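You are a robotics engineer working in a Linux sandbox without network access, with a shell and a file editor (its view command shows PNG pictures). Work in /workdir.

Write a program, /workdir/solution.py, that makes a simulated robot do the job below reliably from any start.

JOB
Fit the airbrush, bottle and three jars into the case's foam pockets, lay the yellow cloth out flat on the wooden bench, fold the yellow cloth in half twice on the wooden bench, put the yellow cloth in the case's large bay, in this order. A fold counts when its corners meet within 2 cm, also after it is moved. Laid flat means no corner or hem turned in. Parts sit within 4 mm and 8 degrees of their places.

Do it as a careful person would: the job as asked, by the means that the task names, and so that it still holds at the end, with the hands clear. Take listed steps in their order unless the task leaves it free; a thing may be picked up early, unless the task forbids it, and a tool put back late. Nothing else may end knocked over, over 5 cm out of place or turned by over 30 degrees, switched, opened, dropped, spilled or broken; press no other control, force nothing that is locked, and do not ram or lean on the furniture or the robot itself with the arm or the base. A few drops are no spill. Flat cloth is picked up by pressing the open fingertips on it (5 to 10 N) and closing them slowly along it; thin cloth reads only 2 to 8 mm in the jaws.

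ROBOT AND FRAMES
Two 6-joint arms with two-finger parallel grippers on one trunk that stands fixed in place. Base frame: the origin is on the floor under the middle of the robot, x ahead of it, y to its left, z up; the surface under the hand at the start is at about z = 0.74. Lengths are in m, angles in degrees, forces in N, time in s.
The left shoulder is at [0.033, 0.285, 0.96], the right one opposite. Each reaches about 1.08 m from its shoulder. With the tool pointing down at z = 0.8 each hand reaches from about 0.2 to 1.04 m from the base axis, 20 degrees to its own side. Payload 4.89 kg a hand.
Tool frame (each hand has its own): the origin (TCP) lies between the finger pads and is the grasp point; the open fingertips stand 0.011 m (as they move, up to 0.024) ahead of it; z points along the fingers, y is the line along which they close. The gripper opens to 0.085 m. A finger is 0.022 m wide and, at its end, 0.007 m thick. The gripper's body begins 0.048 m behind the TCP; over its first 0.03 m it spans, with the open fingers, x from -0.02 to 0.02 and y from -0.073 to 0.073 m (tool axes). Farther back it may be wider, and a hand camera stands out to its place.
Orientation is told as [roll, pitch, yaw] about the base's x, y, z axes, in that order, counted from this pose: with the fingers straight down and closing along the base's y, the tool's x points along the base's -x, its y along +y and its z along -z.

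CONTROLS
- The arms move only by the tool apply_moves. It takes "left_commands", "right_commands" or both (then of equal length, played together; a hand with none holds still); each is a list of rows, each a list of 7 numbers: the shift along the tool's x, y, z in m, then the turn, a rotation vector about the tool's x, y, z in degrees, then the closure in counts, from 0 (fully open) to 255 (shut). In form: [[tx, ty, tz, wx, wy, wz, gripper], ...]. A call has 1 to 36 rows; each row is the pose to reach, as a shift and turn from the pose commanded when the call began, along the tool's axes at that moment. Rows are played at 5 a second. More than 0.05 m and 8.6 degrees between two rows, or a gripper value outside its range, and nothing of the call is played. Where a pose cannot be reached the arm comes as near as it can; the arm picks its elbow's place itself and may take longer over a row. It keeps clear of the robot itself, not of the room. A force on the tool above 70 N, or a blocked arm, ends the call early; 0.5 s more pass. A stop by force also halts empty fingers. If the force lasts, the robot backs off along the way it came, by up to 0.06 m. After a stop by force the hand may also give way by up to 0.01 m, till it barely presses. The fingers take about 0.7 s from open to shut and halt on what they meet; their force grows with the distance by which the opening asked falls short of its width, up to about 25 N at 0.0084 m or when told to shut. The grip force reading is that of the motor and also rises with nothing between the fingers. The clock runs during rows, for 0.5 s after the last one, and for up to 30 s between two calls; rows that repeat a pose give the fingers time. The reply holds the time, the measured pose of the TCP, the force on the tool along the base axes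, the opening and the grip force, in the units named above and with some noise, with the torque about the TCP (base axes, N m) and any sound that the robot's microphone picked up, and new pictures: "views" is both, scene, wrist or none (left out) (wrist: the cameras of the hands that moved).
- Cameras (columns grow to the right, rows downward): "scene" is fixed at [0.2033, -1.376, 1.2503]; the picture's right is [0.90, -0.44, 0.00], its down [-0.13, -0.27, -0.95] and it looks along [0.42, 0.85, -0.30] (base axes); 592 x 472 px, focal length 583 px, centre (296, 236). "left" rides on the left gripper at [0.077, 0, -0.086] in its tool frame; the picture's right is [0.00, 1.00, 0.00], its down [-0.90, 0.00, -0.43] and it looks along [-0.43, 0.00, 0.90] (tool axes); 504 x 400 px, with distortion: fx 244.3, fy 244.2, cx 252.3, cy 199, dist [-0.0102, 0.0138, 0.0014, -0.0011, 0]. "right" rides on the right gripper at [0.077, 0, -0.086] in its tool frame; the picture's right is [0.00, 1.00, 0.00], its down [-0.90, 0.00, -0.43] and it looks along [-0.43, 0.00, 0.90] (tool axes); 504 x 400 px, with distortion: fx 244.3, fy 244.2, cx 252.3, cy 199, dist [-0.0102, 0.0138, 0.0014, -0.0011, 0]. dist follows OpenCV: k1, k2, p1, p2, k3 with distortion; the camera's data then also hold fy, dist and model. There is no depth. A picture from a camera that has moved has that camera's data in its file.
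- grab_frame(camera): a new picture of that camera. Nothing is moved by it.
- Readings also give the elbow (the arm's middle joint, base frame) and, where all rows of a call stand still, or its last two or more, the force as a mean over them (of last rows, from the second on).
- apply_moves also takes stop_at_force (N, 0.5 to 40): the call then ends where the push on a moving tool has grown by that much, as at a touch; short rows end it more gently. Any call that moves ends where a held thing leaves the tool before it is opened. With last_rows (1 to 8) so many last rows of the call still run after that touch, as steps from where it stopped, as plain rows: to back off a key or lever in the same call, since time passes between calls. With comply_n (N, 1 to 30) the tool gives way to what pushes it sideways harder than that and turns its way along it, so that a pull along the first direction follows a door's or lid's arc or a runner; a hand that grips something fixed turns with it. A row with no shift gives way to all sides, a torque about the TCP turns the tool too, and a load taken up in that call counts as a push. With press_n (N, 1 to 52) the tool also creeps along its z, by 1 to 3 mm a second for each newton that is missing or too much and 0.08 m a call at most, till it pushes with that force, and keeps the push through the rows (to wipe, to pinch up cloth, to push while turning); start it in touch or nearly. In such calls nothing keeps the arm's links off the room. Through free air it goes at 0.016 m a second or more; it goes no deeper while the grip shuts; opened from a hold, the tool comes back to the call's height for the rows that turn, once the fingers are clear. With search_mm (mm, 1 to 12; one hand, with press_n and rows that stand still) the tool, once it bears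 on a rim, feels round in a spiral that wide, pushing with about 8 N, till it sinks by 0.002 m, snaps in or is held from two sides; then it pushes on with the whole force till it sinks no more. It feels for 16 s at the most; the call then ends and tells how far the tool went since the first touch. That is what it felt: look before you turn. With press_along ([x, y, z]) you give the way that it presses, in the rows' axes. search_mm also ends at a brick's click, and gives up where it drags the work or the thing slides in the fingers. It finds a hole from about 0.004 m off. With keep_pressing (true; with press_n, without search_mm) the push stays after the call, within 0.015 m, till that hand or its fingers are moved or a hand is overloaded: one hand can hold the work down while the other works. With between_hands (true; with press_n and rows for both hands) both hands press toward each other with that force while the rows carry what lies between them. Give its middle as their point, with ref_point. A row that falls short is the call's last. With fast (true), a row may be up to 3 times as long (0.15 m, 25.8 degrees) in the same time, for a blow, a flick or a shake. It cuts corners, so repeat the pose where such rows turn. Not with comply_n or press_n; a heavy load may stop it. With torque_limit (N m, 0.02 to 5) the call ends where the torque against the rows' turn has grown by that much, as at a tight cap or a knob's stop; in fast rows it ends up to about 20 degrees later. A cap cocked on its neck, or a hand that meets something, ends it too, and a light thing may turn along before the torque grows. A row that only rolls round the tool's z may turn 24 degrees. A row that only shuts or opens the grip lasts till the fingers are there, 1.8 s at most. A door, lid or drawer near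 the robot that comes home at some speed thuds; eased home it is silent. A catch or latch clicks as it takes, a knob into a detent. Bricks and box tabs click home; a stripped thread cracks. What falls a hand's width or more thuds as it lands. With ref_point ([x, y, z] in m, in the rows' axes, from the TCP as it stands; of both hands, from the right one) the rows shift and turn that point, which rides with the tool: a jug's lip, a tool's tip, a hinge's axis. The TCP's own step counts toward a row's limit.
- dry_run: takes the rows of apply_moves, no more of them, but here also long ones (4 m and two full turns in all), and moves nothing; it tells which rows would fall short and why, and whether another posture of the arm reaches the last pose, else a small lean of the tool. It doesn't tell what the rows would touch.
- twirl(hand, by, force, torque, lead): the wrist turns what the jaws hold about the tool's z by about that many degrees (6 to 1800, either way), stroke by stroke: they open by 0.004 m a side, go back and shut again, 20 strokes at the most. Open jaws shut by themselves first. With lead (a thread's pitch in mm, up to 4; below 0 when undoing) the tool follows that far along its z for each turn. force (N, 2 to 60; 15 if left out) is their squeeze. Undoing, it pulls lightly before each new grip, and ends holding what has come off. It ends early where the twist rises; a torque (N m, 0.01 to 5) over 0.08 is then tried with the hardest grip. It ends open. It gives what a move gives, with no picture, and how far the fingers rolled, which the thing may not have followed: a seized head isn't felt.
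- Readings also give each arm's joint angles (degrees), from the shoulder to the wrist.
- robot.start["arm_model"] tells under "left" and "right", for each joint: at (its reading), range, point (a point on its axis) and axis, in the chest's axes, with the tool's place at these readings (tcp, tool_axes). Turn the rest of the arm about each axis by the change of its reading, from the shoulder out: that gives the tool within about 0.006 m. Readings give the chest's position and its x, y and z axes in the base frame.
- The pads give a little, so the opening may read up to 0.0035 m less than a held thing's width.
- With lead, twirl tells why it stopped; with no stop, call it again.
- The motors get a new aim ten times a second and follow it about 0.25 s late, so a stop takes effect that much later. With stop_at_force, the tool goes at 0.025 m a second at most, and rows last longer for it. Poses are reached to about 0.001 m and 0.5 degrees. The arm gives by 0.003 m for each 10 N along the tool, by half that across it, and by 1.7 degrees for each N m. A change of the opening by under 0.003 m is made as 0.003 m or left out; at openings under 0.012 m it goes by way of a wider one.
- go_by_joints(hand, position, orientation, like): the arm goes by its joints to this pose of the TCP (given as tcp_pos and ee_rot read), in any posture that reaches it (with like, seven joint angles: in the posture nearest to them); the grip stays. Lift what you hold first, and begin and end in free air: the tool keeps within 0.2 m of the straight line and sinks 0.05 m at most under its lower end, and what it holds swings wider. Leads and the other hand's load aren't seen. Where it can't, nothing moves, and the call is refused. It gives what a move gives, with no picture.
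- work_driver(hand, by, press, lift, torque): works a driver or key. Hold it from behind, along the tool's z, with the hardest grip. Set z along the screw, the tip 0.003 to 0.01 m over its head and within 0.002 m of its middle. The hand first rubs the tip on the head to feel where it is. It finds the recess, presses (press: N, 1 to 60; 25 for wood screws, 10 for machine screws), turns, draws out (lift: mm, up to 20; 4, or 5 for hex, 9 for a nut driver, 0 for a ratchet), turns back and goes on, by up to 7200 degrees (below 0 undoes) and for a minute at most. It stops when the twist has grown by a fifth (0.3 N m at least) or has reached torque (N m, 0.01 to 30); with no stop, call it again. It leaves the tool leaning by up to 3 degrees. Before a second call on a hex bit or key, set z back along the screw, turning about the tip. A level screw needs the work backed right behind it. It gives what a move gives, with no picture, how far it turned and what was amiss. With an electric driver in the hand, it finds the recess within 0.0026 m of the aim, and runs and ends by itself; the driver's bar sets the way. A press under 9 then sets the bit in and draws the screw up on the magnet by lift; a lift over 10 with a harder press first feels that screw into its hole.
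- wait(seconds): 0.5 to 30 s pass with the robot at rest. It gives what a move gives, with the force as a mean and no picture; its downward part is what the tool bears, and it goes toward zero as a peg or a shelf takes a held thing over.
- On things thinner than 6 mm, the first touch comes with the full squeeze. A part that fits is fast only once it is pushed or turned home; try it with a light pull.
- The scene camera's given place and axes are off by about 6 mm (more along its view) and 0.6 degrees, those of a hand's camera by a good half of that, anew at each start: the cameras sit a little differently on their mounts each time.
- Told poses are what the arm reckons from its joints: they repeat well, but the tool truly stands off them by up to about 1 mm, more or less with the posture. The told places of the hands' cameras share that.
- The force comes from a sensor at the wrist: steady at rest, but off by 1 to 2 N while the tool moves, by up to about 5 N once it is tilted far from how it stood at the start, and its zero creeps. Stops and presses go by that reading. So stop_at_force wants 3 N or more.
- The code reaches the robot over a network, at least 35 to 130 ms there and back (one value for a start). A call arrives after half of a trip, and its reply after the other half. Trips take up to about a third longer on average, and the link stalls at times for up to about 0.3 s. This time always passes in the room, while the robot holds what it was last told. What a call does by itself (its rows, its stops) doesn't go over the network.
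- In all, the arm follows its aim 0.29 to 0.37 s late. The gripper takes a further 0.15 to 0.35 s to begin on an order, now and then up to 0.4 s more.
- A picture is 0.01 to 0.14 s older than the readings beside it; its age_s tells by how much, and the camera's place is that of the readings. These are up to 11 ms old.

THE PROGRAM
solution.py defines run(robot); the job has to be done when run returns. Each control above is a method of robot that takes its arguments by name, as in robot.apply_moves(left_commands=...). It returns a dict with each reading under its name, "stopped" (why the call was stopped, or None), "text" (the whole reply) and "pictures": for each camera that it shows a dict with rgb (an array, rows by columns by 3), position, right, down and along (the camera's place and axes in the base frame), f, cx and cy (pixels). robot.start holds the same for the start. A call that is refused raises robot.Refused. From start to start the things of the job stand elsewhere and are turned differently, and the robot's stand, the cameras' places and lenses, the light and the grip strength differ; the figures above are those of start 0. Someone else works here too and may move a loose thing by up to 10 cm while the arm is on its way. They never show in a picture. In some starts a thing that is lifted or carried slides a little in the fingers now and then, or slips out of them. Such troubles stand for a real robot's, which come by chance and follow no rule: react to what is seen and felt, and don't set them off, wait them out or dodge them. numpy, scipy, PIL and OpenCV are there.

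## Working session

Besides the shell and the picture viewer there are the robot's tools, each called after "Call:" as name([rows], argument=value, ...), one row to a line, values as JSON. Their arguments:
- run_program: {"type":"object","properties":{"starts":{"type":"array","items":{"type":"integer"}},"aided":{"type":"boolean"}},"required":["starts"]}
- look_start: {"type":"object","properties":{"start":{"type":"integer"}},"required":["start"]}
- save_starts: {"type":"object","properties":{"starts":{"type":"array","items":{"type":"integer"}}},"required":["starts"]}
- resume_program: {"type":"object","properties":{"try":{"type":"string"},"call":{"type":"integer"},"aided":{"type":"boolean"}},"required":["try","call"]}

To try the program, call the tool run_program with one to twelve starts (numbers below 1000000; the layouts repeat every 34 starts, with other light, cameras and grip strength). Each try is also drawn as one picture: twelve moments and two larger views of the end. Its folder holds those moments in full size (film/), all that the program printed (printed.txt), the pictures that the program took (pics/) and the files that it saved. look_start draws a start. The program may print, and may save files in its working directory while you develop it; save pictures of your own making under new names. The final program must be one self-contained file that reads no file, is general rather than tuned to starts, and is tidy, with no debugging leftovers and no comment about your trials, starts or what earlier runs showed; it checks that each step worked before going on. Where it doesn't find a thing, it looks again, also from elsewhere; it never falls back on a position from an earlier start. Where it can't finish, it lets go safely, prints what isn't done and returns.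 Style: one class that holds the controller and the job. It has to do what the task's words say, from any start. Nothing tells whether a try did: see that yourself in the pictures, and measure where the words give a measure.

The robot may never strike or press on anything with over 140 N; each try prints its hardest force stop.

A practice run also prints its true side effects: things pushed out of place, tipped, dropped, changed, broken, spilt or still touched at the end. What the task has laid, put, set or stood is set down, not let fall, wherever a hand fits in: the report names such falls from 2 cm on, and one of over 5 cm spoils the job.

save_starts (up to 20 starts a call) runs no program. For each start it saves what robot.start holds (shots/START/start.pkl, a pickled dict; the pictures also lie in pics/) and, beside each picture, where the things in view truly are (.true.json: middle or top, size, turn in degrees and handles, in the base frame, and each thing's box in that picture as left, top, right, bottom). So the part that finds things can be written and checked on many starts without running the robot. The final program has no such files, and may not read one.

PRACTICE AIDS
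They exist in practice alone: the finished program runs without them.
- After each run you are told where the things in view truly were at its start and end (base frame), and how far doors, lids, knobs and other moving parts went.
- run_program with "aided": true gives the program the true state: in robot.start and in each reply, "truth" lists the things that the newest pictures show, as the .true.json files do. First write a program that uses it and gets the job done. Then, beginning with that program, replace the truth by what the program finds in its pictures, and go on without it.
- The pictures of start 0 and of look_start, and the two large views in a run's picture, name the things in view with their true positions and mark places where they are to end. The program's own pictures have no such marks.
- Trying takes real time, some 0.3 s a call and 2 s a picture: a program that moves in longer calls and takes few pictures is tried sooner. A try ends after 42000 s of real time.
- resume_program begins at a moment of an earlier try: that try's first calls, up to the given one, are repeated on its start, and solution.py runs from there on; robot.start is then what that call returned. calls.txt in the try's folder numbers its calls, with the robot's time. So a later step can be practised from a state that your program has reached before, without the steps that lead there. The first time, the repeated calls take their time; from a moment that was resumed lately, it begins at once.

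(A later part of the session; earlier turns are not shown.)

Call:
resume_program(try="056_start117", call=468, aided=true)

```text
start 117: the program ran to its end; ended at 1017 s after 94 calls; force stops 0; side effects: none; picture: runs/063_start117/film.png
truly, at the start (base frame, m): airbrush case middle [0.509, -0.21, 0.755], turned -87.0 degrees; airbrush middle [0.376, 0.407, 0.754], turned -33.0 degrees; mixing jar middle [0.659, 0.483, 0.756], turned 92.0 degrees; mixing jar middle [0.5, 0.583, 0.756], turned 2.0 degrees; mixing jar middle [0.449, 0.517, 0.771], turned -25.0 degrees; cleaner bottle middle [0.596, 0.287, 0.759], turned -180.0 degrees; yellow cloth middle [0.486, 0.148, 0.77], its own corners [[0.464, 0.147, 0.741], [0.546, 0.064, 0.75], [0.505, 0.217, 0.792], [0.466, 0.274, 0.741]], 19% lying open; wooden bench top [0.695, 0.095, 0.74], turned -90.0 degrees; case's large bay top [0.575, -0.207, 0.744], turned -87.0 degrees; airbrush board middle [0.498, 0.445, 0.744], turned -89.0 degrees; teal club t-shirt middle [0.797, 0.482, 0.784], its own corners (two of the hem, then the upper outer ends) [[0.703, 0.474, 0.743], [0.808, 0.502, 0.742], [0.716, 0.354, 0.752], [0.728, 0.542, 0.741]], the middle of its top edge [0.907, 0.451, 0.744], 12% lying open
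truly, at the end (base frame, m): airbrush case middle [0.508, -0.21, 0.755], turned -87.0 degrees; airbrush middle [0.378, -0.212, 0.759], turned -88.0 degrees; mixing jar middle [0.438, -0.126, 0.775], turned 127.0 degrees; mixing jar middle [0.44, -0.182, 0.775], turned 14.0 degrees; mixing jar middle [0.443, -0.238, 0.775], turned -142.0 degrees; cleaner bottle middle [0.444, -0.298, 0.794], turned -121.0 degrees; yellow cloth middle [0.587, 0.081, 0.744], its own corners [[0.755, 0.149, 0.742], [0.744, 0.162, 0.741], [0.433, 0.162, 0.743], [0.421, 0.152, 0.747]], 48% lying open; wooden bench top [0.695, 0.095, 0.74], turned -90.0 degrees; case's large bay top [0.574, -0.207, 0.744], turned -87.0 degrees; hut roof middle [0.618, -0.645, 0.772], turned -90.0 degrees; end wall middle [0.69, -0.645, 0.776], turned -90.0 degrees; door wall middle [0.742, -0.645, 0.776], turned -90.0 degrees; hut parts board middle [0.72, -0.645, 0.75], turned -90.0 degrees
folded [[762,116,11],[744,125,1],[426,140,3],[428,133,1]] sides [22,318,8,335] 0.5
-0.12 pinch 2 0.05 left w 6.0 88
0.12 scoop 0.0003 0.041 left w 2.4 50
-0.06 scoop 0.001 0.041 left w 11.1 46
0.06 pinch 2 0.025 left w 0.0 52
0 scoop 0.0006 0.022 left w 0.0 39
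end [[755,149,2],[744,162,1],[433,162,3],[421,152,7]] sides [17,311,16,334] 0.48
real 382
```

```bash
cd /workdir; ls; ls src exp tools; wc -l src/*; ls runs | tail -20
```

```text
exp
pics
runs
shots
solution.py
src
src_b056
start0
tools
v
exp:
c1.py
c2.py
c3.py
c4.py
c5.py
c6.py
c7.py
c8.py
common.py
d1.py
p1.py
q117.txt
q119.txt
queue.txt
r0.py
r1.py
r2.py
r3.py
r4.py
r5.py
r6.py
r7.py

src:
00_head.py
05_camera.py
06_colour.py
07_edges.py
08_things.py
09_parts.py
09_shape.py
10_class.py
20_arm.py
30_motion.py
40_look.py
50_pack.py
60_space.py
70_air.py
75_lay.py
80_cloth.py
dev.py

tools:
brief.py
build.py
dry.py
dry2.py
dry3.py
dry6.py
dry7.py
dryall.sh
ed.py
fake.py
flaps.py
fold1.py
fold1b.py
folds.py
hang.py
lib.py
mont.py
names.py
scoops.py
shapes.py
sheet.py
show.sh
story.sh
t_all.py
t_cal.py
t_case.py
t_close.py
t_corner.py
t_crop.py
t_fing.py
t_flat.py
t_head.py
t_head2.py
t_ik.py
t_insp.py
t_pinch.py
t_plan.py
t_raw.py
t_sel.py
t_seq.py
t_shape.py
t_space.py
t_survey.py
t_tags.py
t_tri.py
t_wall.py
t_zoom.py
zero.py
   158 src/00_head.py
    41 src/05_camera.py
   105 src/06_colour.py
    81 src/07_edges.py
   109 src/08_things.py
   234 src/09_parts.py
   159 src/09_shape.py
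    34 src/10_class.py
    98 src/20_arm.py
   168 src/30_motion.py
   112 src/40_look.py
   330 src/50_pack.py
    67 src/60_space.py
   136 src/70_air.py
   220 src/75_lay.py
   402 src/80_cloth.py
   168 src/dev.py
  2622 total
055_start86
056_start102
056_start104
056_start106
056_start107
056_start109
056_start110
056_start113
056_start115
056_start117
056_start119
056_start122
056_start123
057_start117
058_start119
059_start119
060_start117
061_start119
062_start117
063_start117
```

```bash
cd /workdir; cat src/80_cloth.py
```

```text
    # ------------------------------------------------------------------ laying the cloth out flat

    def bite(self, shape):
        """Takes the cloth by a lobe of it and lifts it; gives the hand."""
        inner = shape.inner[::37]
        depth = np.linalg.norm(inner[:, None] - shape.rim[::5], axis=2).min(axis=1)
        merit = np.linalg.norm(inner - shape.middle, axis=1) - 3 * np.maximum(0.028 - depth, 0) + np.minimum(self.free(inner, 0.02), 0.06)
        for point in self.bitten[-3:] + [tip.p for tip in tips(shape) if roughness(tip) < 0.012]:
            merit -= 0.08 * (np.linalg.norm(inner - point, axis=1) < 0.05)
        order = np.argsort(-merit)
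        for uneven, p in [*itertools.product((0.001, 0.009), inner[order[:40:2]]), *itertools.product((0.009,), inner[order[40::2]])]:
            for hand in sorted(HANDS, key=lambda hand: abs(norm(p - self.arms[hand].base) - 0.6)):
                for grips in self.grip_choices({hand: (p, np.cross(UP, unit(p - shape.middle)))}, 0.06, uneven):
                    self.bitten.append(p)
                    if not self.pinch(grips, 0.06, 7):
                        raise Trouble("the jaws missed the cloth")
                    self.move({hand: [self.within_arms({hand: lifted(grips[hand], 0.26)})[hand]]})
                    return hand
        raise Trouble("the cloth is out of reach")

    def open_out(self, shape):
        """Lays the crumpled cloth down as a triangle, keeps one end in hand, and spreads it by that end and a free corner."""
        self.find_diagonal(self.bite(shape))
        grips = {hand: self.pose(hand) for hand in HANDS}
        outline = rim_of([(0.02, 0.235), (0.02, -0.235), (-0.25, -0.05), (-0.25, 0.05)])
        lay = next(filter(self.can_lay, self.lays([(grips, 0), (grips, 180)], outline, 0.22, final=False)), None)
        if lay is None:
            raise Trouble("there is no room to lay the cloth down")
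        self.drag(lay)
        apex = lay.end - 0.22 * toward(lay.out)
        hand = min(HANDS, key=lambda hand: abs(norm((apex - self.arms[hand].base)[:2]) - 0.6))
        self.holding = OTHER[hand]
        self.release([hand], toward(lay.out))
        held = Record(p=at_height(self.pose(self.holding)[0], 0))
        crease = unit(at_height(lay.end, 0) - held.p)
        for _ in range(3):
            self.cloth_at = (2 * apex + self.pose(hand)[0]) / 3
            shape = self.see_cloth(0.33, looks=1)
            corners = [tip for tip in tips(shape) if 0.21 < norm(tip.p - held.p) < 0.355 and tip.angle > 55]
            twins = len(corners) > 1 and np.ptp([(tip.p - held.p) @ crease for tip in corners]) > 0.045
            corners.sort(key=(lambda tip: (tip.p - held.p) @ crease) if twins else roughness)
            if not any(self.spread({hand: tip, self.holding: held}, shape, 0.29, twins and tip is corners[0]) for tip in corners):
                break
            if not self.holding:
                return
        raise Trouble("no free corner of the cloth was to be had")

    def best_sides(self, shape, crosswise=False):
        """The sides by which to take the nearly open cloth, the best first: whole hems across from what is amiss."""
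        found = sides(shape)
        amiss = lambda side: min([0.06] + [other.fault for other in found if other.inward @ side.inward < -0.7])
        rank = lambda side: side.fault - 0.15 * amiss(side) - 0.002 * side.inward @ self.led + 0.02 * crosswise * abs(side.inward @ self.led)
        return sorted(found, key=rank)

    @staticmethod
    def shared_out(ends):
        """The ways to share two places out between the hands."""
        return [dict(zip(HANDS, pair)) for pair in sorted((ends, ends[::-1]), key=lambda pair: pair[1].p[1] - pair[0].p[1])
                if unit(pair[0].p - pair[1].p)[1] > -0.3]

    def lay_again(self, shape, hems, over=False):
        """Spreads the nearly open cloth anew, by the first of some hems that the hands can take; False where there is none."""
        return any(self.spread(corners, shape, 0.27, False, over) for side in hems for corners in self.shared_out(side.ends))

    def tug(self, side, pulls=(0.1, 0.08, 0.06), least_gap=-0.02):
        """Slides the cloth along by one hem, so that pleats and what is tucked under roll out; False where there is no room."""
        line, hem = np.cross(UP, side.inward), (side.middle, turn(UP, heading(-side.inward)))
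        on_hem = lambda tip: tip.p + 0.007 * side.inward + 0.036 * line * np.sign(line @ (side.middle - tip.p))
        square, goals = oblong(CLOTH_SIDE, CLOTH_SIDE, CLOTH_SIDE), []
        for pull, drift, swing in itertools.product(pulls, (0, 0.012, -0.012, 0.024, -0.024), (0, 4, -4, 8, -8)):
            p, R = placed(hem, (np.array([pull, drift, 0]), turn(UP, swing)))
            gap = self.free(p + square @ R.T).min()
            if gap > least_gap:
                goals.append((min(gap, 0.012) + 0.2 * pull - 0.1 * abs(drift) - 4e-4 * abs(swing), p, R))
        choices = [grips for corners in self.shared_out(side.ends)
                   for grips in self.grip_choices({hand: (on_hem(tip), line) for hand, tip in corners.items()}, 0.04)]
        for (_, *goal), grips in itertools.product(sorted(goals, key=lambda entry: -entry[0]), choices[:2]):
            shifts = {hand: placed(goal, relative(hem, grip))[0] - grip[0] for hand, grip in grips.items()}
            ends = {hand: (p + shifts[hand], R) for hand, (p, R) in grips.items()}
            tracks = np.linspace([p for p, _ in grips.values()], [p for p, _ in ends.values()], 8)
            if self.free(tracks).min() > 0.014 and self.leeway_through([ends]) > 0.004:
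                self.touch_down(grips, 0.04, 5)
                self.rub(shifts, (0.04, 0.04), 5, 8)
                self.cloth_at = at_height(placed(goal, ([-CLOTH_SIDE / 2, 0, 0], np.eye(3)))[0], self.top)
                return True
        return False

    def draw_flat(self, shape):
        """Sets a fingertip on each of two facing hems, where the cloth is shortest, and draws them apart; False where that is of no use."""
        box, found = bounds(shape), []
        for way, offset, share in itertools.product(box.axes.T[:2], (0, 0.133, -0.133), np.linspace(0, 1, 5)):
            line = Record(way=way, aside=offset * np.cross(UP, way))
            ends = crossings(shape, box.middle + line.aside, way)
            lack = CLOTH_SIDE + 0.004 - norm(ends[0] - ends[1])
            use = lack - 0.03 * sum(abs(other.way @ way) > 0.7 and norm(other.aside - line.aside) < 0.07 for other in self.drawn)
            places, shifts = ends + np.outer([-0.006, 0.006], way), np.outer([share, share - 1], way) * (lack + 0.022)
            line.ends, line.middle = [Record(p=p, shift=shift) for p, shift in zip(places, shifts)], box.middle + shifts.mean(axis=0)
            gap = self.free(line.middle + oblong(CLOTH_SIDE / 2 + 0.01, CLOTH_SIDE + 0.02, CLOTH_SIDE) @ turn(UP, heading(way)).T).min()
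            if use > 0.005 and lack < 0.1 and self.free(np.linspace(places, places + shifts, 10)).min() > 0.014:
                found.append((use - 0.08 * abs(offset) + 0.5 * min(gap, 0.01) - 0.004 * abs(share - 0.5), line))
        for _, line in sorted(found, key=lambda entry: -entry[0]):
            for pair in self.shared_out(line.ends):
                for grips in self.grip_choices({hand: (end.p, line.way) for hand, end in pair.items()}, 0.0):
                    glides = {hand: 0.035 * unit(end.p - pair[OTHER[hand]].p) for hand, end in pair.items()}
                    if self.leeway_through([{hand: (p - glides[hand], R) for hand, (p, R) in grips.items()},
                                            {hand: (p + pair[hand].shift, R) for hand, (p, R) in grips.items()}]) > 0.004:
                        self.touch_down(grips, 0.0, 6, glides)
                        self.rub({hand: end.shift for hand, end in pair.items()}, (0.0, 0.0), 6, 9)
                        self.cloth_at = at_height(line.middle, self.top)
                        self.drawn.append(line)
                        return True
        return False

    def spread(self, corners, shape, depth, lengthwise=False, over=False):
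        """Lifts the cloth by two neighbouring corners and lays it out trailing; False where the hands have no room for that.

        A corner that shows only a strip beside another layer is pinched lengthwise: with the jaws closing along the hem.
        With over, the cloth's other face comes up, and the held hem is left folded back."""
        line = unit(corners["left"].p - corners["right"].p)
        inward = np.cross(UP, line) * np.sign(np.cross(UP, line) @ (shape.middle - corners["left"].p))
        places = {}
        for hand in self.idle():
            along, across = sorted((turn(UP, way) @ -corners[hand].out for way in (45, -45)), key=lambda side: side @ inward, reverse=bool(lengthwise))
            places[hand] = corners[hand].p + SIDE_IN * along + (HEM_IN + PINCH / 2) * across, across
        choices = [{**{hand: self.pose(hand) for hand in HANDS}, **grips} for grips in self.grip_choices(places, PINCH)[:2]]
        holds = [({hand: squared(pose, inward if lengthwise and hand in places else line) for hand, pose in grips.items()},
                  heading(inward if over else -inward)) for grips in choices]
        lay = self.plan_spread(holds, depth)
        if lay is None or lay.gap < -0.025:
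            return False
        grips = choices[[hold is lay.grips for hold, _ in holds].index(True)]
        if not self.pinch({hand: grips[hand] for hand in places}, PINCH):
            self.unpinch(list(places))
            return True
        self.holding = None
        start = {hand: way[0] for hand, way in self.drag_way(lay).items()}
        onward = ((start["left"][0] + start["right"][0] - grips["left"][0] - grips["right"][0]) / 2 + 0.14 * inward) / 2
        steps = [self.within_arms({hand: (at_height(p + shift, self.top + z), R) for hand, (p, R) in lay.grips.items()})
                 for shift, z in ((0.08 * inward, 0.17), (onward, depth + 0.05))]
        self.through(steps, speed=0.17)
        self.carry_to(start)
        if len(places) == 1 or norm(corners["left"].p - corners["right"].p) < CLOTH_SIDE - 0.005:
            self.stretch()
        lay.hold = {hand: (unit(p) * (self.span() - 0.0005) / 2, R) for hand, (p, R) in lay.hold.items()}
        self.drag(lay)
        self.led, self.tugs, self.drawn, self.folded_back = toward(lay.out), 0, [], over
        if over:
            self.land(HANDS, 0.02 * self.led)
            self.release(HANDS, self.led)
        else:
            self.smooth_out(self.led)
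        self.cloth_at = lay.end - 0.08 * self.led
        return True

    # ------------------------------------------------------------------ folding and stowing

    def corner_is_true(self, corner, a, b, layers):
        """Strokes a corner flat and feels its thickness: whether none of its layers is turned in and all reach to its tip."""
        plan = self.plan_feel(corner, a, b)
        if plan is None:
            return True
        glide, stroke = 0.003 + layers * LAYER, (0.04 if layers == 1 else 0.008) * (a + b)
        self.come({plan.hand: (plan.whole[0] - stroke + 0.02 * UP, plan.whole[1])}, 0.0)
        whole = self.feel(plan.hand, plan.whole, stroke, glide)
        ground = self.feel(plan.hand, plan.bare)
        tips = ((self.feel(plan.hand, tip, 0.006 * (a + b), glide) - ground) / LAYER for tip in plan.tips[:layers - 1])
        return (whole - ground) / LAYER < layers + 0.75 and (layers == 1 or any(tip > layers - 0.55 for tip in tips))

    def corners_are_true(self, shape, spines):
        """Feels those corners of the outline where the cloth's own corners are to lie."""
        box = bounds(shape)
        ways = [(a * box.axes[:, 0], b * box.axes[:, 1]) for a, b in ((1, 1), (1, -1), (-1, -1), (-1, 1))]
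        return all(self.corner_is_true(corner_of(shape, a, b), a, b, 2 ** len(spines))
                   for a, b in ways if all((a + b) @ spine < 0 for spine in spines))

    def fold_holds(self, shape):
        """Ways to pinch the flat cloth at both ends of a middle line, each with the heading in which to lay it then."""
        box, holds = bounds(shape), []
        for across in (*box.axes.T[:2], *-box.axes.T[:2]):
            line, half = nearest_side(box, np.cross(UP, across))
            ends = [Record(p=crossings(shape, box.middle + way * (half - FOLD_IN) * line, across).mean(axis=0)) for way in (1, -1)]
            for pair in self.shared_out(ends):
                choices = self.grip_choices({hand: (end.p, across) for hand, end in pair.items()}, PINCH)
                holds += [(grips, heading(across)) for grips in choices[:1]]
        return holds

    def fold_once(self, shape, spines):
        """Lifts the flat cloth by its middle line and lays it down doubled.

        Like the next two steps, it gives the sides on which the cloth's folds then lie, or None where there is no room."""
        depth = (CLOTH_SIDE - PINCH) / 2
        can_turn = functools.cache(lambda finish, out, *end: self.plan_turn(
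            Record(middle=end + (CLOTH_SIDE / 4 - depth) * toward(out), axes=turn(UP, out), size=CLOTH_SIDE * np.array([0.5, 1.04])), toward(out), finish))
        outline = oblong(depth + 0.025, depth + 0.077, CLOTH_SIDE + 0.04)
        lays = self.lays(self.fold_holds(shape), outline, depth, slide=0.06, sag=0.0, height=0.031, course=90, enough=0.005)
        lay = next((lay for finish, some in ((True, lays[:60]), (False, lays)) for lay in some
                    if lay.gap > 0 and can_turn(finish, lay.out, *lay.end) and self.can_lay(lay)), None)
        if lay is None:
            return None
        if not self.pinch(lay.grips, PINCH):
            self.unpinch(HANDS)
            return spines
        self.through([moved(lay.grips, 0.12 * UP), self.within_arms(moved(lay.grips, (depth + 0.03) * UP))], speed=0.12)
        self.drag(lay)
        self.release(HANDS, toward(lay.out))
        self.missed = []
        return [toward(lay.out)]

    def can_scoop(self, edge, out):
        """Whether there is bare bench for a finger outside an edge."""
        return self.free(edge + 0.016 * out + np.outer([0.011, -0.011], np.cross(UP, out))).min() > 0.002

    def plan_turn(self, box, spine, finish):
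        """The roomiest way to turn one end of the doubled cloth over onto the other, such that it can be stowed then; or None.

        The jaws open while they still lean, and draw out level over the far end, so that they don't drag the cloth along."""
        (spine, half_width), found = nearest_side(box, spine), []
        widths = [0.008, 0.016] + [0.024] * 11
        for side, hand in itertools.product((1, -1), HANDS):
            way, half = nearest_side(box, side * np.cross(UP, spine))
            radius = half - TWO_LAYERS.inset - 0.004
            for stands in self.stands({hand: box.middle + (TWO_LAYERS.inset - half) * way}, -way, TWO_LAYERS.opening):
                arc = [self.edge_poses(moved(stands, radius * (1 - np.cos(t)) * way), way, 0.011 + 0.6 * radius * np.sin(t),
                                       np.interp(t, [0, np.pi], [-TWO_LAYERS.lean, TURNING_LEAN])) for t in np.linspace(0, np.pi, 7)]
                off = [self.edge_poses(moved(stands, (2 * radius + 0.075 * t) * way), -way, 0.011, np.interp(t, [0, 0.8], [-TURNING_LEAN, 0]), width)
                       for t, width in zip(np.clip(np.arange(-4, 9) / 8, 0, 1), widths)]
                tall = [thing for thing in self.boxes.values() if thing.top > self.top + 0.01]
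                room = min(self.leeway_through(arc + off[4::4]), *(self.hand_room(hand, step[hand], widths[-1], tall) for step in off[4::2]))
                if room > 0.003 and self.can_scoop(box.middle - half * way, -way):
                    folded = Record(middle=box.middle + half / 2 * way, axes=turn(UP, heading(way)), size=np.array([half, 2 * half_width]))
                    merit = min(room, 0.02) - 0.03 * sum(way @ other > 0.7 for other in self.missed)
                    found.append((merit, Record(stands=stands, way=way, arc=arc[1:], off=off, widths=widths, folded=folded,
                                                curl=box.middle + (half - 0.008) * way + (0.047 - half_width) * spine)))
        return next((plan for _, plan in sorted(found, key=lambda entry: -entry[0]) if self.plan_stow(plan.folded, [spine, -plan.way], finish)), None)

    def fold_again(self, shape, spines):
        """Scoops up one end of the doubled cloth, turns it over onto the other, and pats it flat."""
        plan = self.plan_turn(bounds(shape), spines[0], True) or self.plan_turn(bounds(shape), spines[0], False)
        if plan is None or len(self.missed) > 1:
            return None
        if not self.scoop(plan.stands, -plan.way, TWO_LAYERS):
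            self.unscoop(plan.stands, -plan.way, TWO_LAYERS.opening - 0.004)
            self.missed.append(plan.way)
            return spines
        self.through(plan.arc, speed=0.13)
        self.play(per_hand(plan.off), {hand: [self.counts(width) for width in plan.widths] for hand in plan.stands})
        self.pat(plan.curl, plan.way, 0.025)
        self.cloth_at = at_height(plan.folded.middle, self.top)
        return spines + [-plan.way]

    def plan_draw(self, apex, out, aside, pulls):
        """Grips on the stowed cloth's doubly folded corner, and the longest shift by which they can draw it back; or None."""
        for pull, share, hand, closing in itertools.product(pulls, (0.3, 0.1), HANDS[::-1], (out, aside)):
            shift = -pull * (out + share * aside)
            for ends in self.grip_choices({hand: (apex + 0.008 * (out + aside) + shift, closing)}, 0.0):
                if self.leeway_through([ends, moved(ends, -shift)]) > 0.003:
                    return moved(ends, -shift), shift
        return None

    def plan_stow(self, box, spines, finish):
        """The way to take the folded cloth by its hems and lay it trailing into the bay that turns it least; or None.

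        With finish, there has to be room to draw it flat there and to feel its corners."""
        (way, half), (aside, half_width) = (nearest_side(box, -spine) for spine in spines)
        across, depth = (half_width - 0.047) * aside, 2 * half - FOUR_LAYERS.inset
        bay = self.case[0] + self.case[1] @ BAY_MIDDLE
        line = np.linspace(box.middle, bay, 20)
        high = max(thing.top for thing in self.boxes.values() if outside(thing, line).min() < 0.14) - self.top + depth + 0.04
        up = [(-0.3 * depth, 0.7 * depth), (-0.7 * depth, depth), (-0.7 * depth, high)]
        down = [(-depth - 0.085, high), (-depth - 0.085, depth + 0.035), (-depth - 0.05, depth + 0.005), (-depth, depth - 0.012), (0.006, 0.034)]
        found = []
        for half_turn in (0, 180):
            swing = wrap(heading(self.case[1][:, 0]) + half_turn - heading(way))
            frame = turn(UP, swing)
            end, out, side = bay + frame @ ((BAY_SIZE[0] / 2 - STOW_OPENING - 0.018) * way + across + 0.003 * aside), frame @ way, frame @ aside
            if finish and not (self.plan_draw(end - depth * out - (2 * half_width - 0.047) * side, out, side, [0.035])
                               and self.plan_feel(end + 0.025 * out + 0.038 * side, out, side)):
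                continue
            for hand in HANDS:
                for stands in self.stands({hand: box.middle + (half - FOUR_LAYERS.inset) * way + across}, way, FOUR_LAYERS.opening):
                    ends = {hand: (end, frame @ stands[hand][1])}
                    peel = [self.edge_poses(moved(stands, x * way), way, z, 0) for x, z in up]
                    lay = [{hand: on_edge(end + x * out + z * UP, ends[hand][1], out, 0)} for x, z in down]
                    room = self.leeway_through(peel + lay + [self.edge_poses(ends, out, 0.004, 0, STOW_OPENING)])
                    if room > 0.003 and self.can_scoop(box.middle + half * way + across, way):
                        found.append((abs(swing) - 2000 * min(room, 0.012), Record(stands=stands, way=way, peel=peel, lay=lay, ends=ends, out=out, side=side)))
        return min(found, key=lambda entry: entry[0], default=(0, None))[1]

    def stow(self, shape, spines):
        """Scoops the folded cloth up, lays it into the bay, and draws it back there, so that the hems that were held lie flat."""
        if not self.check_case(self.close_up(self.case[0], self.top + 0.2)):
            self.cloth_at = None
            raise Trouble("the case isn't where it was")
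        plan = self.plan_stow(bounds(shape), spines, True) or self.plan_stow(bounds(shape), spines, False)
        if plan is None or len(self.missed) > 2:
            return None
        if not self.scoop(plan.stands, plan.way, FOUR_LAYERS):
            self.unscoop(plan.stands, plan.way, STOW_OPENING)
            self.missed.append(plan.way)
            return spines
        self.through(plan.peel, speed=0.12)
        self.keep_hold(plan.stands)
        self.through(plan.lay[:2], speed=0.13, turn_speed=30)
        self.cloth_at = self.case[0] + self.case[1] @ BAY_MIDDLE
        self.through(plan.lay[2:], speed=0.1)
        self.unscoop(plan.ends, plan.out, STOW_OPENING)
        apex = corner_of(self.see_cloth(0.3), -plan.out, -plan.side)
        draw = self.plan_draw(apex, plan.out, plan.side, (0.045, 0.04, 0.035, 0.03, 0.022))
        if draw:
            self.touch_down(draw[0], 0.0, 5)
            self.rub(dict.fromkeys(draw[0], draw[1]), (0.0, 0.0), 5, 8)
        return [-plan.out, -plan.side]

    def in_bay(self, shape):
        return bool(np.all(np.abs(((shape.rim - self.case[0]) @ self.case[1] - BAY_MIDDLE)[:, :2]) < np.array(BAY_SIZE) / 2 + 0.008))

    def flatten(self, shape, vain):
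        """One step toward the cloth lying flat: draws while they help, then two tugs, else another lay; a new start after many in vain.

        A crease that tucks a hem under at every lay stands up once the cloth is turned over, and can be stroked flat then."""
        share, box = shape.area / CLOTH_SIDE ** 2, bounds(shape)
        gained, self.share = share > self.share + 0.015, share
        hems = lambda fault, crosswise=False: [side for side in self.best_sides(shape, crosswise) if side.fault < fault]
        trailing = lambda fault: [side for side in hems(fault) if side.inward @ self.led > 0.8]
        if self.folded_back and self.lay_again(shape, trailing(0.15)):
            return
        if not neat(shape, 0, 1) and share > 0.8 and max(box.excess, box.lack) < 0.035 and (gained or len(self.drawn) < 2) and self.draw_flat(shape):
            return
        self.tugs += 1
        if self.tugs == 1 and share > 0.7 and any(map(self.tug, trailing(0.04)[:1])):
            return
        if self.tugs <= 2 and share > 0.9 and any(map(self.tug, hems(0.04)[:1])):
            return
        self.lays_made += 1
        if self.lays_made % 2 == 0 and share > 0.85 and self.lay_again(shape, hems(0.02), over=True):
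            return
        if share < 0.58 or self.lays_made > 5 or not self.lay_again(shape, hems(0.1 if share > 0.66 else 0.03, vain > 8)):
            self.lays_made = 0
            self.open_out(shape)

    def slide_clear(self, shape):
        """Slides the flat cloth off the bench's edge or a thing that it lies on; False where it lies clear, or can't be slid."""
        gap = self.free(shape.rim).min()
        if gap > -0.005 or self.tugs > 3:
            return False
        self.tugs += 1
        return any(self.tug(side, (0.025, 0.04, 0.06), least) for least in (0.0, gap + 0.007) for side in self.best_sides(shape))

    def put_cloth_away(self):
        """Takes the cloth on, step by step, from whatever state it is seen in; the longer that takes, the more is let pass."""
        spines, vain = [], 0
        for step in range(CLOTH_STEPS):
            try:
                if self.cloth_at is None:
                    self.survey()
                    if self.cloth_at is None:
                        break
                see = functools.partial(self.see_cloth, 0.3 if len(spines) == 2 else 0.41)
                shape, after = see(), None
                slack = 1 + 0.04 * max(vain - 8, 0) + 0.15 * max(step - STRICT_STEPS, 0)
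                if neat(shape, len(spines), slack):
                    if not spines and self.slide_clear(shape):
                        continue
                    if spines or self.free(shape.rim).min() > -0.014 * slack ** 2:
                        true = self.corners_are_true(shape, spines) or self.corners_are_true(see(), spines)
                        shape = see()
                        if len(spines) == 2 and self.in_bay(shape) and (true or step > STRICT_STEPS):
                            return
                        if true or step > STRICT_STEPS:
                            after = (self.fold_once, self.fold_again, self.stow)[len(spines)](shape, spines)
                spines, vain = after or [], 0 if after else vain + 1
                if after is None:
                    self.flatten(shape, vain)
            except Trouble as trouble:
                print("trying again:", trouble)
                self.put_down()
        raise Trouble("the cloth isn't folded in the bay")

    def do_cloth(self):
        self.make_room()
        try:
            self.put_cloth_away()
        finally:
            self.put_case_back()

    def check_all(self):
        """Looks whether the parts are still in their pockets, and fits in again what isn't."""
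        if not self.check_pockets(range(len(PLACES))):
            self.pack()

    def run(self):
        steps = [("finding the way round", self.calibrate), ("fitting the parts into their pockets", self.pack),
                 ("laying out, folding and stowing the cloth", self.do_cloth), ("the last check of the pockets", self.check_all)]
        try:
            while steps:
                steps[0][1]()
                steps.pop(0)
        except (Trouble, self.robot.Refused) as trouble:
            print(f"stopped, since {trouble}; not done:", ", ".join(name for name, _ in steps))
        self.put_down()
        self.travel(self.others_parked({}), brisk=True)
```

```bash
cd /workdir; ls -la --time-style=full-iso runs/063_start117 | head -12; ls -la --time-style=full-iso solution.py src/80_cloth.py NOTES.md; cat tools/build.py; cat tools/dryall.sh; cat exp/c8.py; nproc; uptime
```

```text
total 1284
drwxr-xr-x   4 agent agent    4096 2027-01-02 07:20:21.033938525 +0000 .
drwxr-xr-x 164 agent agent    4096 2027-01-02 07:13:31.053923540 +0000 ..
-rw-r--r--   1 agent agent   12359 1970-01-01 00:00:00.000000000 +0000 calls.txt
-rw-r--r--   1 agent agent   10647 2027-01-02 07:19:53.537937520 +0000 dev.txt
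drwxr-xr-x   2 agent agent    4096 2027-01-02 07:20:20.989938523 +0000 film
-rw-r--r--   1 agent agent 1033082 1970-01-01 00:00:00.000000000 +0000 film.png
-rw-r--r--   1 agent agent   59293 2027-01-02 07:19:53.537937520 +0000 log2.pkl
drwxr-xr-x   2 agent agent    4096 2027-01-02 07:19:53.510630410 +0000 pics
-rw-r--r--   1 agent agent     351 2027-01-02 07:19:53.537937520 +0000 printed.txt
-rw-r--r--   1 agent agent  161419 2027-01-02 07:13:31.058652216 +0000 solution.py
-rw-r--r-- 1 agent agent   5104 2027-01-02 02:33:51.461310260 +0000 NOTES.md
-rw-r--r-- 1 agent agent 161419 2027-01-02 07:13:22.022776895 +0000 solution.py
-rw-r--r-- 1 agent agent  26162 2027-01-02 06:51:34.558507136 +0000 src/80_cloth.py
"""build.py [experiment]: joins src into solution.py"""
import glob,sys
def source(): return ''.join(open(f).read() for f in sorted(glob.glob('/workdir/src/[0-9]*.py')))
if __name__=='__main__':
    s=source()
    if len(sys.argv)>1: s+=open('/workdir/src/dev.py').read()+open(f'/workdir/exp/{sys.argv[1]}.py').read()
    else: s+='\ndef run(robot):\n    Job(robot).run()\n'
    compile(s,'solution.py','exec'); open('/workdir/solution.py','w').write(s)
#!/bin/bash
cd /workdir; (timeout 280 python3 tools/dry2.py 0 1 2 3 4 5 6 7 8 9 10 11 > /tmp/o1 2>&1 & timeout 280 python3 tools/dry2.py 12 13 14 15 16 17 18 19 20 21 22 23 > /tmp/o2 2>&1; wait); cat /tmp/o1 /tmp/o2 | cut -c1-230 | head -40
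import traceback
_neat = neat
def neat(shape, folds, slack):
    seen, t = _neat(shape, folds, slack), JOB.state()
    good = bool(t) and [np.abs(t.sides - .33).max() < .009 and np.abs(t.diag - .4667).max() < .016, t.pairs.max() < .02, t.spread < .025][folds]
    say('NEAT', folds, round(slack, 2), 'seen', seen, 'true', good)
    return seen
_cat = Dev.corners_are_true
def corners_are_true(s, shape, spines):
    ok = _cat(s, shape, spines); second = getattr(s, 'failed', False); s.failed = not ok and not second; t = s.state()
    good = bool(t) and [np.abs(t.sides - .33).max() < .009, t.pairs.max() < .013, t.spread < .017][len(spines)]
    say('FELT', len(spines), 'second' if second else 'first', ok, 'good', good)
    return ok or (second and good)
Dev.corners_are_true = corners_are_true
def experiment(j):
    global JOB; JOB = j; j.limit = 7800
    j.calibrate()
    try: j.pack()
    except Trouble as t:
        print('pack failed', t); j.put_down()
        for k, part in enumerate(j.parts): j.boxes[f'part{k}'] = part_box(part)
    print('packed', round(j.reading['clock']), round(time.time() - j.t0))
    for k in range(3):
        try:
            if k == 0: j.make_room()
            j.put_cloth_away(); break
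        except (SystemError, Trouble): raise
        except Exception: say(traceback.format_exc()); print('bug'); j.put_down()
    t = j.state(); print('stowed', round(j.reading['clock']), round(time.time() - j.t0), t and mm(t.spread))
    try: j.put_case_back(); j.check_all()
    except Trouble as t: print('check', t)
    j.put_down(); j.travel(j.others_parked({}), brisk=True)
2
 17:21:52 up 1 day,  2:13,  0 users,  load average: 0.00, 0.00, 0.00
```

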